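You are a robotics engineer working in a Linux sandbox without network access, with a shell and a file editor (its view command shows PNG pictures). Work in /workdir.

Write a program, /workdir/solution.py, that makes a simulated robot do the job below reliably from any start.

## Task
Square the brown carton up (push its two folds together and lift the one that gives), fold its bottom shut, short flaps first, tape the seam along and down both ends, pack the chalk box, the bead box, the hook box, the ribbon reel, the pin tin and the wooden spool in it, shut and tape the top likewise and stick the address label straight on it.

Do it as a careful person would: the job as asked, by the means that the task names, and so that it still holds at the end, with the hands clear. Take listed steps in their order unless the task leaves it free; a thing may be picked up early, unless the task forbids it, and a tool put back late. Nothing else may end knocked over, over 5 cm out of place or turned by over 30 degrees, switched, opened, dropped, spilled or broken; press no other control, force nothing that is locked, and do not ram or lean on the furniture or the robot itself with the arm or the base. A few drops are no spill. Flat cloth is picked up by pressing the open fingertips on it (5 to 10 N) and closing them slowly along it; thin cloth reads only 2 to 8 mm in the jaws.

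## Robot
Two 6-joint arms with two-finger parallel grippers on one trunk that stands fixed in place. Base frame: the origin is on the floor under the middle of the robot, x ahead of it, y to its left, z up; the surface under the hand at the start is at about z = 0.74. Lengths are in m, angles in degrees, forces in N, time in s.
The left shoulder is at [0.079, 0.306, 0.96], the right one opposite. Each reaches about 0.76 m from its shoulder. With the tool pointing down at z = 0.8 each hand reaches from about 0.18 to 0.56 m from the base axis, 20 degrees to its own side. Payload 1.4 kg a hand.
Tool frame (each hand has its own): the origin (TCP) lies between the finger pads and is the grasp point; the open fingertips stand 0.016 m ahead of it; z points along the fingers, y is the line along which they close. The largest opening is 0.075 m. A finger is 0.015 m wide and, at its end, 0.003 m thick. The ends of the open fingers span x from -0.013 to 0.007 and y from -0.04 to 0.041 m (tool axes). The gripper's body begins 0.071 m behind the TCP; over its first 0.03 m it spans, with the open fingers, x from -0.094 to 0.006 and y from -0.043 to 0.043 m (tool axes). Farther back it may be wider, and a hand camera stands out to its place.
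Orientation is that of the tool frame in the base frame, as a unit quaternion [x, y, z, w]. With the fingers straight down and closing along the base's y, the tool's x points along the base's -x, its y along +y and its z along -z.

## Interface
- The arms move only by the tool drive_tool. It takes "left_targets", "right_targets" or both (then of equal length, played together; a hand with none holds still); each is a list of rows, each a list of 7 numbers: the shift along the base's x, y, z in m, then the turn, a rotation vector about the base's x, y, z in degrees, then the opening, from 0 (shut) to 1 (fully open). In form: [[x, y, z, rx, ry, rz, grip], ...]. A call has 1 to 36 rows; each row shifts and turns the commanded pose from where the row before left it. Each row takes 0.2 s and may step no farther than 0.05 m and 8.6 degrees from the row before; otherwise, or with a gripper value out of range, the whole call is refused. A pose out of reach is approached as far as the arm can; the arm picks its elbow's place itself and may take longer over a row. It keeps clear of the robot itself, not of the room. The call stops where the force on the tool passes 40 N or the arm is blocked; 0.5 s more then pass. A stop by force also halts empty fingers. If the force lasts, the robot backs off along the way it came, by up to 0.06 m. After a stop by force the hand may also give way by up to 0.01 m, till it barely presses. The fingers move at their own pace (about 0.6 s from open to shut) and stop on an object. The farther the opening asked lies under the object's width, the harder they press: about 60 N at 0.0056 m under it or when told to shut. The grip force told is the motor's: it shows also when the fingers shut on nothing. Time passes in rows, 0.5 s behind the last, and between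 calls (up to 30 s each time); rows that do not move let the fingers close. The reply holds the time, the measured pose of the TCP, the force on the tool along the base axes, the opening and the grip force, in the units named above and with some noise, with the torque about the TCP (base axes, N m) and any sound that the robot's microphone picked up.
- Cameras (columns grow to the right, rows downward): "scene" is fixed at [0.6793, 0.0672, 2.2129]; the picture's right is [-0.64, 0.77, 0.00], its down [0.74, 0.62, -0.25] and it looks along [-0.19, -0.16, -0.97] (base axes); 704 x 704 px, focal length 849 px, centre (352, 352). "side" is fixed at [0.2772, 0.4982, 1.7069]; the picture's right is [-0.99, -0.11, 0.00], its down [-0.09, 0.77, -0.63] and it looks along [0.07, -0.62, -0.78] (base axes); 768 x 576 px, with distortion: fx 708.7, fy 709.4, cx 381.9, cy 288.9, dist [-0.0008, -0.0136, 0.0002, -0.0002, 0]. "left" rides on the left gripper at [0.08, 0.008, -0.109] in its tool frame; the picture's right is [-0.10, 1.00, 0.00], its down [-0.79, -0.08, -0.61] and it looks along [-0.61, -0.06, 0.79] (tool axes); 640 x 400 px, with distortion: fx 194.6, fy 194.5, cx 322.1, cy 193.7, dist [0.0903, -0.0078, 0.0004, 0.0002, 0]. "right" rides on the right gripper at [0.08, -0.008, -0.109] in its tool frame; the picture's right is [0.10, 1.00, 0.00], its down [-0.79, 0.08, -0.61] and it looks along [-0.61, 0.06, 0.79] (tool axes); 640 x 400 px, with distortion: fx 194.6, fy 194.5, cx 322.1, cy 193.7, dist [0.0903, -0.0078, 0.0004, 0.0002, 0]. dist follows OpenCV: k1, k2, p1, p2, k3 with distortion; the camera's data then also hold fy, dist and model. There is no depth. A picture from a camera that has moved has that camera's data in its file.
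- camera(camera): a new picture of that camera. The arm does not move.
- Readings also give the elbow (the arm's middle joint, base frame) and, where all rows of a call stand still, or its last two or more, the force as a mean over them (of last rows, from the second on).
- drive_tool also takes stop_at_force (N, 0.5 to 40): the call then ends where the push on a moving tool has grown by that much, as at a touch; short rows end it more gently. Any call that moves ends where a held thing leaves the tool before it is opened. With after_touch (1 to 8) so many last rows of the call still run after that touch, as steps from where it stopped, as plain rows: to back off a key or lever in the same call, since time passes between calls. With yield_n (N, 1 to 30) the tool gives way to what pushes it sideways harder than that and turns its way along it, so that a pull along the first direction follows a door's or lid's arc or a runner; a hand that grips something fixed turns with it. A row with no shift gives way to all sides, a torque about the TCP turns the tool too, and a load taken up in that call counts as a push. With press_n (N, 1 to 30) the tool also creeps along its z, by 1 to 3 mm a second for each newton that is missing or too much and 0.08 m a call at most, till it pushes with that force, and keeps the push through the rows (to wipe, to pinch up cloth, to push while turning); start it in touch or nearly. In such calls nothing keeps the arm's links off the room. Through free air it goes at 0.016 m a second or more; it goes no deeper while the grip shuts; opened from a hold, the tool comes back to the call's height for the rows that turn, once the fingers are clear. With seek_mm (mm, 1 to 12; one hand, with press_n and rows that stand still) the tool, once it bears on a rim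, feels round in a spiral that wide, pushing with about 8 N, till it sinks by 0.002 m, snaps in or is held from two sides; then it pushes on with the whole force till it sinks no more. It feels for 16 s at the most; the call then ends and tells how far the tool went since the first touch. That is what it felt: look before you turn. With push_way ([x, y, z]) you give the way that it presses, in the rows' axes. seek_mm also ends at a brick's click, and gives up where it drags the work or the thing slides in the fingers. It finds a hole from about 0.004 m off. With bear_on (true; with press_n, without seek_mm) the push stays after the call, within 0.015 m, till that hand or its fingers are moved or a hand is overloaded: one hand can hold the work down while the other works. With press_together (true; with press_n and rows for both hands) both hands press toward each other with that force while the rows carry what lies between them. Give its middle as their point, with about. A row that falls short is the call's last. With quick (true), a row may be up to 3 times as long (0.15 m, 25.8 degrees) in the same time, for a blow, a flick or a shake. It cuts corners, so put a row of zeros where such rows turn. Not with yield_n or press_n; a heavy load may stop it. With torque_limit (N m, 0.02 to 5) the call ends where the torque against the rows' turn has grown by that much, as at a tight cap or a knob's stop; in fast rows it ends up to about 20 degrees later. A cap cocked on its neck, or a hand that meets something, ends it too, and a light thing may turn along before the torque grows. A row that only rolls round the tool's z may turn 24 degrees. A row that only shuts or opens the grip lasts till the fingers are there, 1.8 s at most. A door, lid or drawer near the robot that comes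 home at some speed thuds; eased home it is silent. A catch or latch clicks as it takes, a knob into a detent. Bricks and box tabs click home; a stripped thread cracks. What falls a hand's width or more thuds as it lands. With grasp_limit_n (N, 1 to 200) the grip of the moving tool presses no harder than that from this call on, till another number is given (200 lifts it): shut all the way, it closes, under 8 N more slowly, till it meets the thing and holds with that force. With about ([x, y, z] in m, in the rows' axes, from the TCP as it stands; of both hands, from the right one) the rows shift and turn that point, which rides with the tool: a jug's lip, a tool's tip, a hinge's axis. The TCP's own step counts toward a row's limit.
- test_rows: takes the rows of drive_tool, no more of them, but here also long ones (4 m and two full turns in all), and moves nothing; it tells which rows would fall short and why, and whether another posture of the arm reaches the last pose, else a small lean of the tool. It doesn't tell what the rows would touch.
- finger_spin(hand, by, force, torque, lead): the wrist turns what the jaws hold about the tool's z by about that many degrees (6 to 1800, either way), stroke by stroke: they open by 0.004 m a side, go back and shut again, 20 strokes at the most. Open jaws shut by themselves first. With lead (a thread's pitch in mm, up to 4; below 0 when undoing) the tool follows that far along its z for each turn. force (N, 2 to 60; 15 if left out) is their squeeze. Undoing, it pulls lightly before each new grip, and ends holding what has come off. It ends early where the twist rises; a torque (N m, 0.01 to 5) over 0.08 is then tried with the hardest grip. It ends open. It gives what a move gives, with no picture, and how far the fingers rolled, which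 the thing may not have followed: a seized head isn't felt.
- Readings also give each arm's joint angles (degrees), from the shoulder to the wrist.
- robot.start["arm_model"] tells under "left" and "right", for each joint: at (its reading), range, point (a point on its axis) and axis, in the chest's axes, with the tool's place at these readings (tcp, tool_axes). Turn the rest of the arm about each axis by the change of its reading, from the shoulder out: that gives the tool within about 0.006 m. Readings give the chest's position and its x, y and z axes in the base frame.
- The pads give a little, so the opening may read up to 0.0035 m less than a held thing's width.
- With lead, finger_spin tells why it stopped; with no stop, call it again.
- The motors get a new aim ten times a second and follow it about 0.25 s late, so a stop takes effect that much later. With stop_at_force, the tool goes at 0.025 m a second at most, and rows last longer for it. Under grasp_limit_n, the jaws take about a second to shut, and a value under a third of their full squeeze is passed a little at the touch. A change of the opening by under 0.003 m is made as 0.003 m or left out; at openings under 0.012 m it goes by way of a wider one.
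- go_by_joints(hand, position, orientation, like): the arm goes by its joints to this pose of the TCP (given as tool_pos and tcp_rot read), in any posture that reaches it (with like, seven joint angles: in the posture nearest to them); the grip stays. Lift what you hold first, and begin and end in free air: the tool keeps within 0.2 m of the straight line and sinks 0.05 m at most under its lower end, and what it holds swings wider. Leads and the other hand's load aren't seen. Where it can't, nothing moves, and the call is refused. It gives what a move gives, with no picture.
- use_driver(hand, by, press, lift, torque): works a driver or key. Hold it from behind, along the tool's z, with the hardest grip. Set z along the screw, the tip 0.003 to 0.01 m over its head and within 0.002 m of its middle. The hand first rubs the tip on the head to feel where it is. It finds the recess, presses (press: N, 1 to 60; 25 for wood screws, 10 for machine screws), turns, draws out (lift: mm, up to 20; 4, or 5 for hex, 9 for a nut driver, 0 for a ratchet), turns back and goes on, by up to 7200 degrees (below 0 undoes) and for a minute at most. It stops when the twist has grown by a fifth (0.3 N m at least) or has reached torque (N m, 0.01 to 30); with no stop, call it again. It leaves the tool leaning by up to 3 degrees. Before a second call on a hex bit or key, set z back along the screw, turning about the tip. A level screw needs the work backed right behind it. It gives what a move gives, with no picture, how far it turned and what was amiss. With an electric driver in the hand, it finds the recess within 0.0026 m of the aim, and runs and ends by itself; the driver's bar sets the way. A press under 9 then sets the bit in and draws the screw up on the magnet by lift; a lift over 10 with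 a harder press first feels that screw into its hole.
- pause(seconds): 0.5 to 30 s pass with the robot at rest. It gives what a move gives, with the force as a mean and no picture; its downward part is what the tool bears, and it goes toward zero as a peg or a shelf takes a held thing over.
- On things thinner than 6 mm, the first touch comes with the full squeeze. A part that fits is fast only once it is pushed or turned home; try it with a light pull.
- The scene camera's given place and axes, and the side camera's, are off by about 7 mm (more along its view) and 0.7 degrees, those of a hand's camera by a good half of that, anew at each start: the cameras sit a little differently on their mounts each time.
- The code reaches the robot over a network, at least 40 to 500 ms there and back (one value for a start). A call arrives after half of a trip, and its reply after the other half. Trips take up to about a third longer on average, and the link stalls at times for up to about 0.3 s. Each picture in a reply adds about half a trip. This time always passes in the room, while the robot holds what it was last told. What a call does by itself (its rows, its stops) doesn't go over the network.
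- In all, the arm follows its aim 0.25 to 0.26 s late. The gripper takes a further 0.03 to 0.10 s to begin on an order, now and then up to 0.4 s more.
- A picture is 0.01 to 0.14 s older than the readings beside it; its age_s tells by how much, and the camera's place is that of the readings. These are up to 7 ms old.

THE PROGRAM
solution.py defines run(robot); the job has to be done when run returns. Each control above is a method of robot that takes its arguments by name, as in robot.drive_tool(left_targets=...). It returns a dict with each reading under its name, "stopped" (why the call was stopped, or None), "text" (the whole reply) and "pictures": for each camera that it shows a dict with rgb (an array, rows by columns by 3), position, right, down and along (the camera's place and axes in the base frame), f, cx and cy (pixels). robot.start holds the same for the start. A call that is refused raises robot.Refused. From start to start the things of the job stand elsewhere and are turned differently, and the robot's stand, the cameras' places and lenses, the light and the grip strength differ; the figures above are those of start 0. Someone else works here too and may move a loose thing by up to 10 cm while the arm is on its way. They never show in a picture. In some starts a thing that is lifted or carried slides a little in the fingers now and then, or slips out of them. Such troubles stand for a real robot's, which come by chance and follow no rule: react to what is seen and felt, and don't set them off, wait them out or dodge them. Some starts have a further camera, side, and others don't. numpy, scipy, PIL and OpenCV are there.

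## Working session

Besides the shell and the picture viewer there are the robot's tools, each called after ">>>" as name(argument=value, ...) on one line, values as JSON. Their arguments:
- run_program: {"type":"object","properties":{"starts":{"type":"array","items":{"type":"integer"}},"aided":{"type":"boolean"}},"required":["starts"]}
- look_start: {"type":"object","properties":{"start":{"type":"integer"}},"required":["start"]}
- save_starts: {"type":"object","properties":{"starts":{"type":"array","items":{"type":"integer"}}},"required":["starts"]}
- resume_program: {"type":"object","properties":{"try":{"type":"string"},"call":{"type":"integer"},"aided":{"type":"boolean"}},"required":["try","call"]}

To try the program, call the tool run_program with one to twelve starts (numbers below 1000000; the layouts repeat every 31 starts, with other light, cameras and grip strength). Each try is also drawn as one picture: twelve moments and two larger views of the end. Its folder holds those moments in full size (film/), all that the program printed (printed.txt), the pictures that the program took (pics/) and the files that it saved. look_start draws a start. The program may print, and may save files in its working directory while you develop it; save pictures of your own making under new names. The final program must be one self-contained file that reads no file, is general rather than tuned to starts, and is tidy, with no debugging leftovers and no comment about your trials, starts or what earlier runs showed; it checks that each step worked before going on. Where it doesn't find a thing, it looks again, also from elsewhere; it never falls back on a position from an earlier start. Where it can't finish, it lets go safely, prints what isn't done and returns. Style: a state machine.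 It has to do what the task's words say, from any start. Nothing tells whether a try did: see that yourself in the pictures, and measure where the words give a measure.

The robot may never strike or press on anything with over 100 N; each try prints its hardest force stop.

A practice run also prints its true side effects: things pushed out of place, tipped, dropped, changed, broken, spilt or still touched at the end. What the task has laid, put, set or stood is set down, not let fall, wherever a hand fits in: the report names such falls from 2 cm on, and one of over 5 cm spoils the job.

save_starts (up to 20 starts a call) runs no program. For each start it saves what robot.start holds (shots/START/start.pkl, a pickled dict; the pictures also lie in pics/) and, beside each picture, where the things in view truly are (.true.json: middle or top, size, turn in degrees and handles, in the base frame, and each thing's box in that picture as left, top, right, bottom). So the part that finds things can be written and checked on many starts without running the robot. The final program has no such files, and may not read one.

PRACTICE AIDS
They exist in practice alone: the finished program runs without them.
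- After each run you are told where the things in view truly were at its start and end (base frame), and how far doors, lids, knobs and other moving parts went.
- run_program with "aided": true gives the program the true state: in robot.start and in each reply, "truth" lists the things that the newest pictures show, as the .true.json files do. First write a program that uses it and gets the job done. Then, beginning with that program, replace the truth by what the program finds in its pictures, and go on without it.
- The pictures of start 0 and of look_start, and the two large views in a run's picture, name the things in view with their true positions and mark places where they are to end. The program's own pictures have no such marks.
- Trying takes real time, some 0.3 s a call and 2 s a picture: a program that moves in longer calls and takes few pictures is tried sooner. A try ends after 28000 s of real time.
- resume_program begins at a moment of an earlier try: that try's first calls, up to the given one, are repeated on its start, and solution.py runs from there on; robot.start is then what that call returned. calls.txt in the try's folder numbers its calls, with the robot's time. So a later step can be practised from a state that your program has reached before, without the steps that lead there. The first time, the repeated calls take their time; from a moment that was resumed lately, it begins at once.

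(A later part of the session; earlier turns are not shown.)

```bash
cd /workdir; cat src/job.py src/harness.py; cat src/calib.py
```

```text
from job5 import *


# ---------------------------------------------------------------- the state machine

TRIES, ALL_TRIES = 5, 30


class Job(Labeller):
    """Each state does one step, checks it and returns the next state. After trouble it is entered anew."""

    def __init__(self, robot):
        super().__init__(robot)
        self.troubles = (Trouble, robot.Refused)
        self.gun_home = self.slot = None
        self.guesses, self.seams, self.relays = [], 0, 0
        self.labelled = False

    def survey(self):
        self.carton, self.room = None, Room()
        self.park()
        scene = self.eyes.look('scene')
        flat = self.find('flat carton', [scene])
        scene.spread = vec(0, 0, 0.015, 0, 0, 0) + 1e-6
        fit = Fit(lying_flat(flat.place, flat.yaw), loose(0.012, 3), [scene])
        self.carton, self.eyes.scene_move = fit.shape, fit.moves[0] @ self.eyes.scene_move
        self.eyes.place(scene)
        for name in ('rod block', 'sheet'):
            self.note(name, [scene])
            self.room.anchor()
        views = self.true_up(scene)
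        for name in ('rod block', 'tape gun', 'sheet', 'label', *ITEMS):
            self.note(name, views[:1])
            self.room.anchor()
        self.gun_home = self.room.seen['tape gun']
        return self.clear_bench

    def clear_bench(self):
        """Puts aside the items that lie where the carton will be worked on, or behind that place."""
        C = upright(*PACKING_SPOTS[0], True)
        for name in ITEMS:
            seen, blocks = self.room.seen[name], self.around(name)
            if distances(seen.place[None], [WORK_ZONE])[0] < 0:
                margin, take = plan_take(name, seen, blocks)
                blocks += C.blocks() + [WORK_ZONE]
                further, put = plan_put(name, take, plan_packing(C, name, blocks)[1], self.room, blocks)
                if min(margin, further) > 0:
                    self.lift_item(name, *take)
                    self.put_item(*put)
        return self.make_room

    def make_room(self):
        self.park()
        self.review()
        C, blocks = self.locate(loose(0.01, 3, 3), ()), self.room.blocks()
        margin = min(squaring_margins(C, self.room, blocks))
        if margin < 6:
            better, goal = squaring_place(C, self.room, blocks)
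            TRACE('slide', margin, better, goal.middle - C.middle, goal.yaw - C.yaw)
            if better > margin + 3:
                self.slide_flat(goal)
                self.locate(loose(0.01, 4))
        return self.square

    def square(self):
        self.guesses = [self.carton.but(skew=a) for a in (2, 25, 50, 78)]
        self.open_up()
        if self.locate(loose(0.006, 2, 8, 3, 3)).skew < 55:
            raise Trouble('the carton has folded up again')
        return self.stand

    def spot(self, spots, margins, what, sealed=False):
        goal = required(best_place(spots, sealed or self.carton.sealed, margins, self.room, self.room.blocks()), what)
        TRACE('goal', goal.middle, goal.yaw)
        return goal

    def stand(self):
        C = self.carton
        self.review()
        if C.w[2] < 0.5:
            spots, margins = (PACKING_SPOTS, packing_margins) if C.sealed else (FOLDING_SPOTS, short_flap_margins)
            goal = self.spot(spots, margins, 'stand the carton up')
            self.guesses = [C, goal]
            self.raise_up(goal)
            self.locate(loose(0.008, 3, 4, 3, 4))
        return self.fetch if C.sealed else self.fold_short

    def fold_short(self):
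        for k in 'NF':
            if self.carton.flaps[k] > 3.5 and min(self.carton.flaps[s] for s in 'LR') < 12:
                self.bend(k, -10)
                self.locate(loose(0.008, 3, 3, 2, 5))
        for k in 'RL':
            if self.carton.flaps[k] < 14:
                self.bend(k, BEND[k])
                if self.locate(loose(0.008, 3, 3, 8, 2)).flaps[k] < 14:
                    raise Trouble('a short flap has not bent')
        if min(self.carton.flaps[k] for k in 'LR') < 58:
            self.press_short_flaps()
            self.locate(loose(0.008, 3, 3, 8, 2))
        return self.crease_short

    def crease_short(self):
        for k in 'RLRLRL':
            if self.carton.flaps[k] < 86:
                self.squeeze(k)
                if min(self.carton.flaps[s] for s in 'LR') >= 86:
                    self.locate(loose(0.008, 3, 2, 6, 2))
        if min(self.carton.flaps[k] for k in 'LR') < 85:
            raise Trouble('the short flaps do not stay down')
        return self.fold_long

    def fold_long(self):
        self.review()
        goal = self.spot(SEALING_SPOTS, sealing_margins, 'tape the seam')
        for k in 'NF':
            if self.carton.flaps[k] < 28:
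                self.bend(k, BEND[k], goal)
                if self.locate(loose(0.01, 4, 1.5, 3, 8)).flaps[k] < 28:
                    raise Trouble('a long flap has not bent')
        return self.take_gun

    def take_gun(self):
        if self.hold is None:
            seen = self.room.seen['tape gun']
            handy = min(gun_margins(lying_gun(seen.place, seen.yaw), WORK_HOLD, self.around('tape gun'))) > 3
            self.lift_gun(WORK_HOLD if handy else PLAIN_HOLD)
        if np.allclose(self.hold, WORK_HOLD):
            return self.tape
        self.lay_gun(required(gun_rest(self.gun_home, self.room, self.around()), 'turn the tape gun round'))
        return self.take_gun

    def tape(self):
        if self.hold is None:
            return self.take_gun
        self.guesses = [self.carton, self.carton.but(**SHUT)]
        self.tape_seam()
        if min(self.locate(loose(0.008, 3, 1, 0, 6), ['left'], (), self.guesses).flaps.values()) < 80:
            raise Trouble('the tape does not hold the flaps down')
        self.seams += 1
        return self.rest_gun

    def rest_gun(self):
        if self.hold is not None:
            self.lay_gun(required(gun_rest(self.gun_home, self.room, self.around()), 'lay the tape gun down'))
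        return self.return_gun if self.carton.sealed else self.turn_round

    def turn_round(self):
        self.review()
        end = self.spot(PACKING_SPOTS, packing_margins, 'pack the carton', True)
        self.carry(self.spot(SWINGING_SPOTS, lambda C, blocks: swinging_margins(C, blocks, self.carton, end), 'turn the carton over'))
        self.locate(loose(0.008, 3, 1))
        return self.lay_on_side

    def lay_on_side(self):
        self.guesses = [self.carton, turned_over(self.carton)]
        self.swing_over()
        if not self.locate(loose(0.015, 4, 1.5, 1, 2), HANDS, (), self.guesses).sealed:
            raise Trouble('the carton has not swung over')
        return self.stand

    def fetch(self):
        """Takes the next item as it has to go into the carton, or first puts it where it can be taken so."""
        waiting = [name for name in ITEMS if name not in self.packed]
        if not waiting:
            self.locate(loose(0.008, 3, 1, 2, 2))
            return self.fold_short
        relays = []
        for name in waiting:
            seen, blocks = self.room.seen[name], self.around(name)
            self.slot, wanted = plan_packing(self.carton, name, blocks)
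            margin, yaw = wanted(seen)
            if margin > 4:
                self.lift_item(name, 'right', yaw - seen.yaw, self.slot[1:3])
                return self.stow
            margin, take = plan_take(name, seen, blocks)
            further, put = plan_put(name, take, wanted, self.room, blocks)
            relays.append((min(margin + 3, further), (name, take, put)))
            if relays[-1][0] > 2.5:
                break
        self.relays += 1
        if self.relays > 5 * len(ITEMS):
            raise Trouble('no place is found from which an item can be packed')
        name, take, put = required(max(relays, key=lambda r: r[0]), 'take an item')
        self.lift_item(name, *take)
        self.put_item(*put)
        return self.fetch

    def stow(self):
        if self.held:
            self.set_inside(self.slot)
        return self.fetch

    def return_gun(self):
        home = self.gun_home
        if self.hold is None:
            self.lift_gun(PLAIN_HOLD)
        self.lay_gun(lying_gun(home.place, home.yaw))
        self.park()
        self.note('tape gun')
        d, a = gap(self.room.seen['tape gun'].T, home.T)
        if d > 0.02 or a > 10:
            raise Trouble('the tape gun is not back in its place')
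        return self.stick_label

    def stick_label(self):
        if not self.labelled:
            if self.label is None:
                self.peel()
            self.lay_label()
        return self.smooth_label

    def smooth_label(self):
        self.park(['left'])
        self.locate(loose(0.006, 2), ['right'])
        askew = self.dab_label()
        self.park()
        print('Done.' if abs(askew) < 5 else 'Not done: the label is %.0f degrees askew.' % abs(askew))

    def free_hands(self):
        """Lets go of the carton, notes what has left the fingers and takes both hands into the open."""
        arms = self.arms
        if self.hold is not None and arms.width('right') < 0.012:
            self.hold, arms.weight['right'], arms.load['right'] = None, (0.0, TIP), NO_LOAD
        if self.held and arms.width(self.held[0]) < 0.012:
            arms.load[self.held[0]], self.held = NO_LOAD, None
        for hand in HANDS:
            pinching = not len(arms.load[hand]) and arms.width(hand) > arms.opening[hand] + 0.0008
            arms.play({hand: [arms.pose(hand)] * 3}, {hand: min(OPEN, arms.width(hand) + 0.025)} if pinching else None)
        for hand in HANDS:
            arms.withdraw(hand, self.around())
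        if self.held:
            self.put_back()
        self.park([h for h in HANDS if not len(arms.load[h])])

    def regroup(self, state):
        """Finds out how things stand after trouble, and returns the state to go on with."""
        self.free_hands()
        if state == self.survey:
            return state
        guesses = [C for C in (self.carton, *self.guesses) if max(abs(C.w[2]), abs(C.f[2])) > 0.9999]
        C = self.locate(loose(0.012, 4, 1.5 if self.seams else 8, 8, 8), [h for h in HANDS if not len(self.arms.load[h])], (), guesses)
        self.review()
        for name in ('tape gun', *ITEMS):
            if name not in (*self.room.seen, *self.packed) and (name in ITEMS or self.hold is None):
                self.note(name)
        if C.w[2] < 0.5 and state != self.clear_bench:
            return self.stand if C.skew > 55 else self.make_room
        return state

    def give_up(self):
        for step in (self.free_hands, self.rest_gun, self.park):
            try:
                step()
            except self.troubles as trouble:
                print('While letting go:', trouble)
        steps = [('shutting and taping the bottom', self.seams > 0), *[('packing the ' + name, name in self.packed) for name in ITEMS],
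                 ('shutting and taping the top', self.seams > 1), ('sticking the label on', self.labelled), ('tidying up', False)]
        print('Not done:', ', '.join(step for step, done in steps if not done) + '.')

    def run(self, state):
        in_a_row = in_all = 0
        upset = False
        while state:
            try:
                if upset:
                    state, upset = self.regroup(state), False
                CHECKPOINT(self, state)
                self.guesses = [self.carton]
                state, in_a_row = state(), 0
            except self.troubles as trouble:
                print('Trouble in %s: %s' % (state.__name__, trouble))
                BLAME()
                upset, in_a_row, in_all = True, in_a_row + 1, in_all + 1
                if in_a_row >= TRIES or in_all >= ALL_TRIES:
                    return self.give_up()
"""dev harness: counts calls, checkpoints, logs fits against the truth"""
import sys,pickle,time,traceback,builtins,os,resource
sys.path.insert(0,'/workdir/src')
import job as J, vision, find
from job import *
np.set_printoptions(suppress=True,linewidth=200)
class Spy:
    def __init__(s,robot,n=0): s.r=robot; s.n=n; s.start=robot.start; s.Refused=robot.Refused; s.truth={}; s.fresh={}; s.t=0; s.pics=0
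    def __getattr__(s,k):
        if k.startswith('__') or k=='r': raise AttributeError(k)
        def call(**kw):
            r=getattr(s.r,k)(**kw); s.n+=1; s.t=r.get('time_s',s.t)
            if k=='camera':
                s.pics+=1; new={t['name'].replace('brown carton','C'):t for t in r.get('truth') or []}; s.truth.update(new); s.fresh.update(new); s.lastpic=(s.pics,kw['camera'])
                r['pictures'][kw['camera']]['id']=s.pics
            else:
                s.fresh={}; f=sys._getframe(1); w=[]
                while f and len(w)<12: w.append('%s:%d'%(f.f_code.co_name,f.f_lineno)) if 'job' in f.f_code.co_filename else None; f=f.f_back
                extra=[l for l in r['text'].split('\n') if not l.startswith(('left_','right_','time','chest')) and 'joints allow' not in l]
                open('log.txt','a').write('%d t%.0f %s %s %s\n'%(s.n,s.t,'<'.join(w[:2]),' '.join('%s%d %s F%s w%.4f'%(h[0].upper(),len(kw[h+'_targets']),r[h+'_tool_pos'],r[h+'_force'],r[h+'_grip_width']) for h in HANDS if h+'_targets' in kw),' '.join(extra)[:200]))
            return r
        return call
    def __reduce__(s): return (int,())
def short(k): return k[2:].replace(' flap','').replace(' bottom','B').replace(' top','T').replace('front','f').replace('back','b').replace('left','l').replace('right','r')
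def told(spy,C=None):
    t=spy.fresh; o=[]
    if 'C' in t:
        c=t['C']; o.append('%s y%s t%s'%(np.round((C.T[:3,3]+(WIDTH*C.g+BOARD/2*C.f if C.sealed else -BOARD/2*C.f)-c['centre'])*1000).astype(int) if C else c['centre'],c.get('yaw'),c.get('tilt')))
    w=[x['now'] if 'back' not in k else 180-x['now'] for k,x in t.items() if 'wall' in k and 'now' in x]
    if w: o.append('sk%.0f'%w[0])
    o+=['%s%.0f'%(short(k),x['now']) for k,x in sorted(t.items()) if 'flap' in k and abs(x['now'])>0.9]
    return ' '.join(o)
def main(robot,resume=None,state=None,stop=None):
    real=builtins.print
    def quiet(*a,**k):
        t=' '.join(map(str,a)); open('trace.txt','a').write(t+'\n')
        if t.startswith(('Trouble','Done','Not done','While','CRASH')): real(('@%d '%SPY.n+t.replace('Trouble in ',''))[:700 if t[0]=='C' else 110])
        if t.startswith('END'): real(t[:40])
    builtins.print=quiet
    if resume:
        run,n=resume.split('/'); import glob
        job,name=pickle.load(open(glob.glob(f'/workdir/runs/{run}*/state_{n}.pkl')[0],'rb')); spy=Spy(robot,int(n)); job.arms.robot=job.eyes.robot=spy
    else: spy=Spy(robot); job=Job(spy); name='survey'
    builtins.SPY=spy
    for k,v in dict(slippery=[],packed=[],held=None,label=None,labelled=False,guesses=[],seams=1,relays=0).items(): job.__dict__.setdefault(k,v)
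    job.troubles=(Trouble,robot.Refused)
    builtins.BLAME=lambda: print('   at call',spy.n,'<'.join('%s:%d'%(f.name,f.lineno) for f in traceback.extract_tb(sys.exc_info()[2])[:0:-1]))
    class Done(BaseException): pass
    def check(job,st):
        tr=job.troubles; job.troubles=None; pickle.dump((job,st.__name__),open('state_%d.pkl'%spy.n,'wb')); job.troubles=tr; print('==',st.__name__,'call',spy.n,'t%.0f'%spy.t,'cpu%.0f'%time.process_time())
        if stop and stop(job,st.__name__): raise Done
    builtins.CHECKPOINT=check
    def peek(job,cam='scene'):
        spy.camera(camera=cam); g=spy.fresh.get('red tape gun'); x=''
        if g and job.hold is not None:
            G=job.arms.pose('right')@inv(job.hold); x='gun err(uvw) %s y%s t%s | est y%.0f t%.0f'%(np.round((apply(inv(G),g['centre'])-(.0937,.0165,0))*1000).astype(int),g.get('yaw'),g.get('tilt'),azimuth(G[:3,0]),math.degrees(math.acos(G[2,2])))
        print('  peek@%d'%spy.n,told(spy,job.carton),x)
    builtins.PEEK=peek
    vi=View.__init__
    def vinit(s,p): vi(s,p); s.id=p.get('id')
    View.__init__=vinit
    fi=Fit.__init__
    def finit(s,shape,spread,views,*a):
        fi(s,shape,spread,views,*a); C=s.shape
        pickle.dump((spy.n,shape,spread,[(v.id,v.T,v.hidden,v.spread,v.pivot) for v in views],C,s.moves,dict(spy.fresh)),open('fits.pkl','ab'))
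        if spread[0]>1e-5: print('  fit@%d %s (%.3f %.3f %.0f) sk%.0f %s sup%.2f n%d |'%(spy.n,''.join(v.camera[0] for v in views),*C.middle[:2],C.yaw,C.skew,' '.join('%s%.0f'%kv for kv in C.flaps.items() if abs(kv[1])>0.9),s.support,s.found),told(spy,C))
    Fit.__init__=finit
    import job1
    cal=job1.calibrate
    def cal2(S,m): r=cal(S,m); print('  cal',np.round(r[2]).astype(int),np.round(twist(r[1],m),3)); return r
    job1.calibrate=cal2
    se=find.search
    def search2(view,name,*a,**k):
        S=se(view,name,*a,**k); t=spy.truth.get({'label':'address label','stuck label':'address label','hanging label':'address label','tape gun':'red tape gun'}.get(name,name))
        e=t and np.round((S.place-(vec(*t['centre'])+(rz(t['yaw'])@vec(-.0937,-.0165,0) if name=='tape gun' else 0)))[:2]*1000).astype(int)
        pickle.dump((spy.n,name,a,k,(view.id,view.T,view.hidden,view.spread,view.pivot),S,t),open('finds.pkl','ab'))
        if S.score<0.7 and name!='rod block' or view.camera!='scene' or (t and np.abs(e).max()>5 and name!='rod block'): print('  see@%d'%spy.n,name,view.camera,'%.2f'%S.score,e,t and STENCILS[name].period and round(wrap(S.yaw-t['yaw'],STENCILS[name].period)))
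        return S
    for m in list(sys.modules.values()):
        if getattr(m,'search',None) is se: m.search=search2
    try: job.run(getattr(job,state or name) if not callable(state) else type(job.run)(state,job))
    except Done: pass
    except Exception:
        print('CRASH',''.join(traceback.format_exc().splitlines(True)[-7:]))
    for c in ('scene','left','right'): spy.camera(camera=c)
    print('END call',spy.n,'t%.0f'%spy.t,'cpu%.0f'%time.process_time(),'mem%d'%(resource.getrusage(0).ru_maxrss/1024),told(spy))
from vision import *


# ---------------------------------------------------------------- from readings to true poses

class Truing:
    """How an arm's true pose differs from its readings.

    The numbers are the joints' offsets (6) and their sag in degrees per N m (5), the shift and turn
    of the arm's base (6) and those of the camera on its mount (6)."""

    USUAL = vec(0, 0.1, 0, 0, 0, 0, 0.05, 0.08, 0.5, 1.35, 0.3, 0, 0, 0, 0, -1.0, 0, 0, 0, 0, 0, 0, 0)
    SPREAD = vec(0.4, 0.4, 0.4, 2.5, 2.0, 2.0, 0.04, 0.06, 0.3, 0.3, 0.3,
                 0.002, 0.002, 0.002, 0.5, 0.5, 0.3, 0.003, 0.003, 0.003, 0.4, 0.4, 0.4)
    HOME = vec(0, 7, 103, 70, 0, 0)
    MASSES = [(1.4, (0, 0, 0.13)), (1.0, (0.12, 0, 0.05)), (0.45, (0.05, 0, 0.03)), (0.4, (0.02, 0, 0)),
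              (0.45, (-0.035, 0, -0.1))]

    def __init__(self, hand, change=0.0):
        self.hand = hand
        x = self.USUAL + self.SPREAD * change
        self.offsets, self.sag = x[:6], np.r_[0, x[6:11]]
        read, bent = fk(hand, self.HOME)[:3, 3], fk(hand, self.HOME + self.bend(self.HOME))[:3, 3]
        self.base = shifted(about(bent, spin(x[14:17])), read - bent + x[11:14])
        self.mount = frame(x[17:20], spin(x[20:]))

    def bend(self, q):
        points, ways = joint_axes(self.hand, q)
        torque = np.zeros(6)
        for n, (link, (mass, at)) in enumerate(zip(chain(self.hand, q), self.MASSES), 2):
            lever = apply(link, at) - points[:n]
            torque[:n] += 9.8 * mass * (lever[:, 0] * ways[:n, 1] - lever[:, 1] * ways[:n, 0])
        return self.offsets + self.sag * torque

    def true(self, T):
        q = reach(self.hand, T)
        return self.base @ fk(self.hand, q + self.bend(q))

    def read(self, T):
        q = reach(self.hand, inv(self.base) @ T)
        return fk(self.hand, np.clip(q - self.bend(q - self.bend(q)), Q_LOW - 1, Q_HIGH + 1))


def twist(M, p):
    """The shift of the point p and the turn that a motion makes."""
    return np.r_[apply(M, p) - p, rotvec(M[:3, :3])]


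def calibrate(sightings, middle):
    """Finds both arms' truings, and the motion from where the flat carton was thought to lie to where it does.

    A sighting is a hand, its read pose, its pose as fitted to the carton's picture and that fit's covariance."""
    n = len(Truing.USUAL)
    weights = [np.linalg.cholesky(np.linalg.inv(P + np.diag([0.0008 ** 2] * 3 + [0.12 ** 2] * 3))).T
               for _, _, _, P in sightings]

    def unpack(x):
        slide = shifted(about(middle, rz(1.5 * x[-1])), vec(0.015 * x[-3], 0.015 * x[-2], 0))
        return {h: Truing(h, x[i * n:i * n + n]) for i, h in enumerate(HANDS)}, slide

    def misses(x):
        truing, slide = unpack(x)
        return np.array([W @ twist(truing[h].true(read) @ truing[h].mount @ inv(slide @ seen), seen[:3, 3])
                         for (h, read, seen, _), W in zip(sightings, weights)])

    x = np.zeros(2 * n + 3)
    miss = misses(x)
    J = np.stack([(misses(step) - miss) / 0.2 for step in 0.2 * np.eye(len(x))], axis=-1)
    for k in range(7):
        trust = 1 / np.sqrt(1 + (k > 0) * (miss ** 2).sum(axis=1) / 25)
        A, b = (J * trust[:, None, None]).reshape(-1, len(x)), (miss * trust[:, None]).ravel()
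        x -= np.linalg.solve(A.T @ A + np.eye(len(x)), A.T @ b + x)
        miss = misses(x)
    return *unpack(x), (miss ** 2).sum(axis=1)
```

```bash
cd /workdir; sed -n 290,547p src/plan.py
```

```text
def working_gun(C, along, up, slope):
    """The gun with its roller over the seam and its handle rising toward the left at a slope."""
    c, s = cos_sin(slope)
    u, v = c * C.e - s * UP, s * C.e + c * UP
    return frame(C.top + along * C.e + up * UP, np.column_stack([u, v, cross(u, v)])) @ frame(-ROLLER)


PALM_SIDE = vec(-0.044, 0.043, -0.075)


def paddle_pose(C, option):
    swing, dip = option
    return frame(C.top - 0.05 * C.e, pointing(C.yaw + swing, dip, -90)) @ frame(-PALM_SIDE)


def steady_pose(C, option):
    swing, dip, roll = option
    return tipped(C.top - 0.075 * C.e + 0.058 * C.f, pointing(C.yaw + swing, dip, roll))


def plan_holder(C, blocks, pose, options, gun_places):
    """How the left hand holds the carton down while the gun works at some places."""
    guns = [working_gun(C, *place) @ WORK_HOLD for place in gun_places]
    load, around = gun_load(WORK_HOLD)[:-2], blocks + [C.solid()]

    def margins(option):
        T = shifted(pose(C, option), 0.02 * UP)
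        yield comfort({'left': T}, 0, around)
        for gun in guns:
            yield comfort({'left': T, 'right': gun}, 0, blocks, load)

    return best(options, margins)


def plan_paddle(C, blocks):
    return plan_holder(C, blocks, paddle_pose, variants((0, -8, 8), (10, 14)), [(0.16, -0.06, 88), (0.06, 0.014, 88)])


def plan_steady(C, blocks):
    return plan_holder(C, blocks, steady_pose, variants((-48, -38, -58), (18, 26), (-30, -50, -10)),
                       [(-0.13, -0.055, 38), (-0.15, -0.055, 55), (-0.11, 0.014, 45), (-0.04, 0.014, 60)])


# ---------------------------------------------------------------- poses for packing

FLOOR = TABLE + 0.008
SLOTS = {'chalk box': (0.047, 0.035), 'bead box': (-0.004, 0.035), 'hook box': (-0.055, 0.035),
         'ribbon reel': (-0.04, -0.02), 'pin tin': (0.045, -0.02), 'wooden spool': (0.002, -0.034)}


def column(name):
    """Whether an item goes into the left end of the carton (-1), its middle (0) or its right end (1)."""
    return round(SLOTS[name][0] / 0.05)


def crosswise(name):
    """How the jaws are turned against an item that is packed."""
    return 0 if column(name) else 90


def girth(name, yaw):
    """How wide an item is between jaws that are turned by a yaw from its own."""
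    return ITEMS[name][int(abs(wrap(yaw, 180)) < 45)]


def gape(name, yaw):
    """How far the jaws open to take an item that they are turned against by a yaw."""
    c, s = cos_sin(abs(wrap(yaw, 90)) if STENCILS[name].period else 0)
    return (girth(name, yaw) + 0.018 * s) / c + 0.018


def on_item(name, place, yaw, lean, offset=0.0, tilt=0.0, floor=TABLE):
    """The hand on an item. It leans away from its camera's side, and its grip is off the middle the same way."""
    R = rz(yaw) @ rx(tilt) @ pointing(0, 90 + lean)
    lowest = min((R @ (x, y, TIP[2]))[2] for x in (-0.008, 0.008) for y in (-0.032, 0.032))
    return frame(vec(*place[:2], floor + max(0.004 - lowest, ITEMS[name][2] - 0.014)) + offset * heading(yaw), R)


def in_slot(C, name, flip, lean, offset, tilt):
    """The hand that sets an item on its near or far edge in its place in the carton."""
    place = vec(*C.middle[:2], FLOOR) + SLOTS[name] @ np.array([C.e, C.g])
    edge = place - math.copysign(girth(name, crosswise(name)) / 2, tilt) * C.f
    return about(edge, turn(C.e, tilt)) @ on_item(name, place, C.yaw + flip, lean, offset, 0, FLOOR)


def plan_slot(C, name):
    walls, opening, boxy = C.blocks(), girth(name, crosswise(name)) + 0.008, STENCILS[name].period and column(name)

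    def margins(option):
        T = in_slot(C, name, *option)
        yield comfort({'right': T}, opening, walls) + 5
        yield comfort({'right': shifted(T, 0.19 * UP)}, opening, walls)

    flips = [180 * (column(name) > 0)] if column(name) else [0, 180]
    tilts = range(6, 30, 3) if SLOTS[name][1] > 0 else range(6, -16, -3)
    return best(variants(flips, range(0, 34, 2), (0, 0.005, 0.01) if boxy else [0], tilts), margins)


def grip_margins(hand, T, opening, blocks):
    return (comfort({hand: pose}, opening, blocks) for pose in (T, over_item(T)))


def over_item(T):
    return shifted(backed(T, 0.03), 0.05 * UP)


def plan_grip(hand, name, place, yaw, quarter, slant, blocks):
    """The best yaw for a hand with a given slant on an item on the table; quarter is that of the jaws on a box."""
    if STENCILS[name].period:
        yaws = yaw + quarter + vec(0, 180)
    else:
        yaws = azimuth(place - arm_base(hand)) + vec(*sorted(range(-105, 106, 15), key=abs))
    return best(yaws, lambda turned: grip_margins(hand, on_item(name, place, turned, *slant), gape(name, quarter), blocks))


def plan_take(name, seen, blocks):
    """The plainest way for either hand to take an item: the hand, its yaw against the item's and its slant."""
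    def margins(option):
        hand, yaw, slant = option
        opening, cost = gape(name, yaw), 0.15 * abs(slant[2]) + 300 * (gape(name, yaw) - gape(name, 0))
        yield 3000 * (OPEN + 0.006 - opening)
        for margin in grip_margins(hand, on_item(name, seen.place, seen.yaw + yaw, *slant), opening, blocks):
            yield min(margin, 12 + 0.1 * margin - cost)

    most = min(28, 750 * ITEMS[name][2])
    options = variants(HANDS, (0, 180, 90, -90), (0, 15, -15, 28, -28, 45), (0, -15, 15, -30, 30, -42, -50), (0, 0.5, -0.5, 1, -1))
    options = [(hand, quarter + askew, (lean, 0, share * most)) for hand, quarter, askew, lean, share in options]
    for step in (7, 5, 3, 2):
        hand, yaw, (lean, _, tilt) = best(options, margins, 12)[1]
        options = [(hand, yaw + a, (lean + b, 0, np.clip(tilt + c, -most, most))) for a, b, c in variants(*[(0, step, -step)] * 3)]
    return best(options, margins, 12)


def plan_put(name, take, wanted, room, blocks):
    """Where the hand that has taken an item puts it, if possible so that it lies as wanted, and the hand's pose there."""
    hand, yaw, (lean, _, tilt) = take
    quarter, slant = yaw - wrap(yaw, 90), (lean, 0, tilt / 2)

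    def margins(spot):
        yield 1000 * (min(distances(spot.place[None], blocks)[0], room.inland(spot.place)) - STENCILS[name].radius - 0.002)
        yield max(wanted(spot)[0] - 4, 2)
        yield plan_grip(hand, name, spot.place, spot.yaw, quarter, slant, blocks)[0]

    spots = places(0.36, 0.04, range(0, STENCILS[name].period or 1, 20))
    margin, spot = best((Sighting(1.0, vec(*p, TABLE + 0.01), turned) for p, turned in spots), margins, 12)
    turned = plan_grip(hand, name, spot.place, spot.yaw, quarter, slant, blocks)[1]
    return margin, (spot, on_item(name, spot.place, turned, *slant))


def plan_packing(C, name, blocks):
    """How an item goes into the carton, and a function that plans the right hand's grip on it where it is seen."""
    option = plan_slot(C, name)[1]
    return option, lambda seen: plan_grip('right', name, seen.place, seen.yaw, crosswise(name), option[1:3], blocks)


def packing_margins(C, blocks):
    for k in 'LR':
        yield plan_squeeze(C, k, blocks)[0] + 5
    yield plan_slot(C, 'pin tin')[0] + 6
    yield from short_flap_margins(C, blocks)


# ---------------------------------------------------------------- poses for the label; its x runs away from the held end

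def on_feeder(seen):
    return frame(seen.place, rz(seen.yaw + 90))


def label_place(C):
    return frame(C.top - 0.031 * C.f, rz(C.yaw))


def label_hold(swing, dip, side):
    return frame(vec(-0.048, 0, 0.006) - 0.006 * heading(swing), axes(heading(swing, dip), side * UP))


def over_label(T):
    return shifted(backed(T, 0.04), 0.07 * UP)


def plan_label(seen, C, blocks):
    around = blocks + [C.solid()]

    def margins(option):
        take, lay = (L @ label_hold(*option) for L in (on_feeder(seen), label_place(C)))
        for T in (take, backed(take, 0.035), over_label(take), shifted(take, 0.12 * UP), shifted(lay, 0.04 * UP - 0.07 * C.e)):
            yield comfort({'left': T}, 0.035, around)
        yield comfort({'left': shifted(lay, 0.005 * UP)}, 0, around) + 5

    return best(variants((0, -12, 12, -24, 24, -36, 36), (17, 24, 30), (1, -1)), margins, 8)


def dab(L, R, spot, up=0.0, force=0.0):
    point = apply(L, (*spot, up))
    return loaded('right', tipped(point, R), [(-force * UP, point)])


def plan_dab(C, left, blocks):
    """How the right hand points while it presses the label on, with the left one at a pose or away."""
    def margins(R):
        for x in (0.06, -0.05 if left is None else 0.02):
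            poses = {'right': tipped(apply(label_place(C), (x, 0, 0)), R)} | ({} if left is None else {'left': shifted(left, 0.012 * UP)})
            yield comfort(poses, 0, blocks + [C.solid()])

    return best((pointing(C.yaw + swing, dip) for swing, dip in variants((95, 110, 80), (75, 65, 55))), margins)


# ---------------------------------------------------------------- places for the carton

def places(x, y, yaws):
    """Places round a preferred one, the nearest first."""
    steps = np.arange(-7, 8) * 0.02
    grid = sorted(itertools.product(steps, steps, range(len(yaws))), key=lambda p: math.hypot(p[0], p[1], 0.025 * p[2]))
    return [((x + dx, y + dy), yaws[i]) for dx, dy, i in grid]


def best_place(spots, sealed, margins, room, blocks, enough=11.0):
    def all_margins(spot):
        C = upright(*spot, sealed)
        yield free_room(C, room, blocks)
        yield from margins(C, blocks)

    margin, spot = best(spots, all_margins, enough)
    return margin, upright(*spot, sealed)


def short_flap_margins(C, blocks):
    for hand in HANDS:
        yield max(spare(ik(hand, pressing(C, hand, (swing, 55, 0), PRESS)[0])) for swing in (0, 30))
    yield plan_press(C, blocks)[0]
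    for k in 'LR':
        yield plan_squeeze(C, k, blocks)[0] + 5
        yield plan_bend(C, k, BEND[k], blocks)[0]


def swinging_margins(C, blocks, start, end):
    C = C.but(**SHUT)
    yield 1000 * min(distances(c.points(), blocks).min() for c in (swung(C, 30), swung(C, 60), turned_over(C))) - 10
    yield plan_raising(turned_over(C), end, blocks)[0] + 4
    yield plan_swing(C, blocks)[0]
    yield plan_carry(start, C, blocks)[0] + 6


def sealing_margins(C, blocks):
    for place in ((0.16, -0.06, 88), (-0.13, -0.055, 38)):
        yield comfort({'right': working_gun(C, *place) @ WORK_HOLD}, 0.02, blocks, gun_load(WORK_HOLD)[:-1])
    yield comfort({'left': paddle_pose(C, (0, 10))}, 0, blocks)
    for k in 'FN':
        yield plan_bend(C.but(L=85, R=85, N=40 * (k == 'F')), k, BEND[k], blocks)[0] + 2
    yield plan_paddle(C, blocks)[0]
    yield plan_steady(C, blocks)[0]


FOLDING_SPOTS = places(0.42, -0.17, (-78, -86, -70))
SEALING_SPOTS = places(0.475, -0.22, (-52, -57, -47, -62, -42))
SWINGING_SPOTS = places(0.5, -0.2, (-76, -84, -68))
PACKING_SPOTS = places(0.44, -0.22, (-72, -78, -66))
WORK_ZONE = standing((0.56, -0.25), 12, (0.52, 0.4, 0.05))
```

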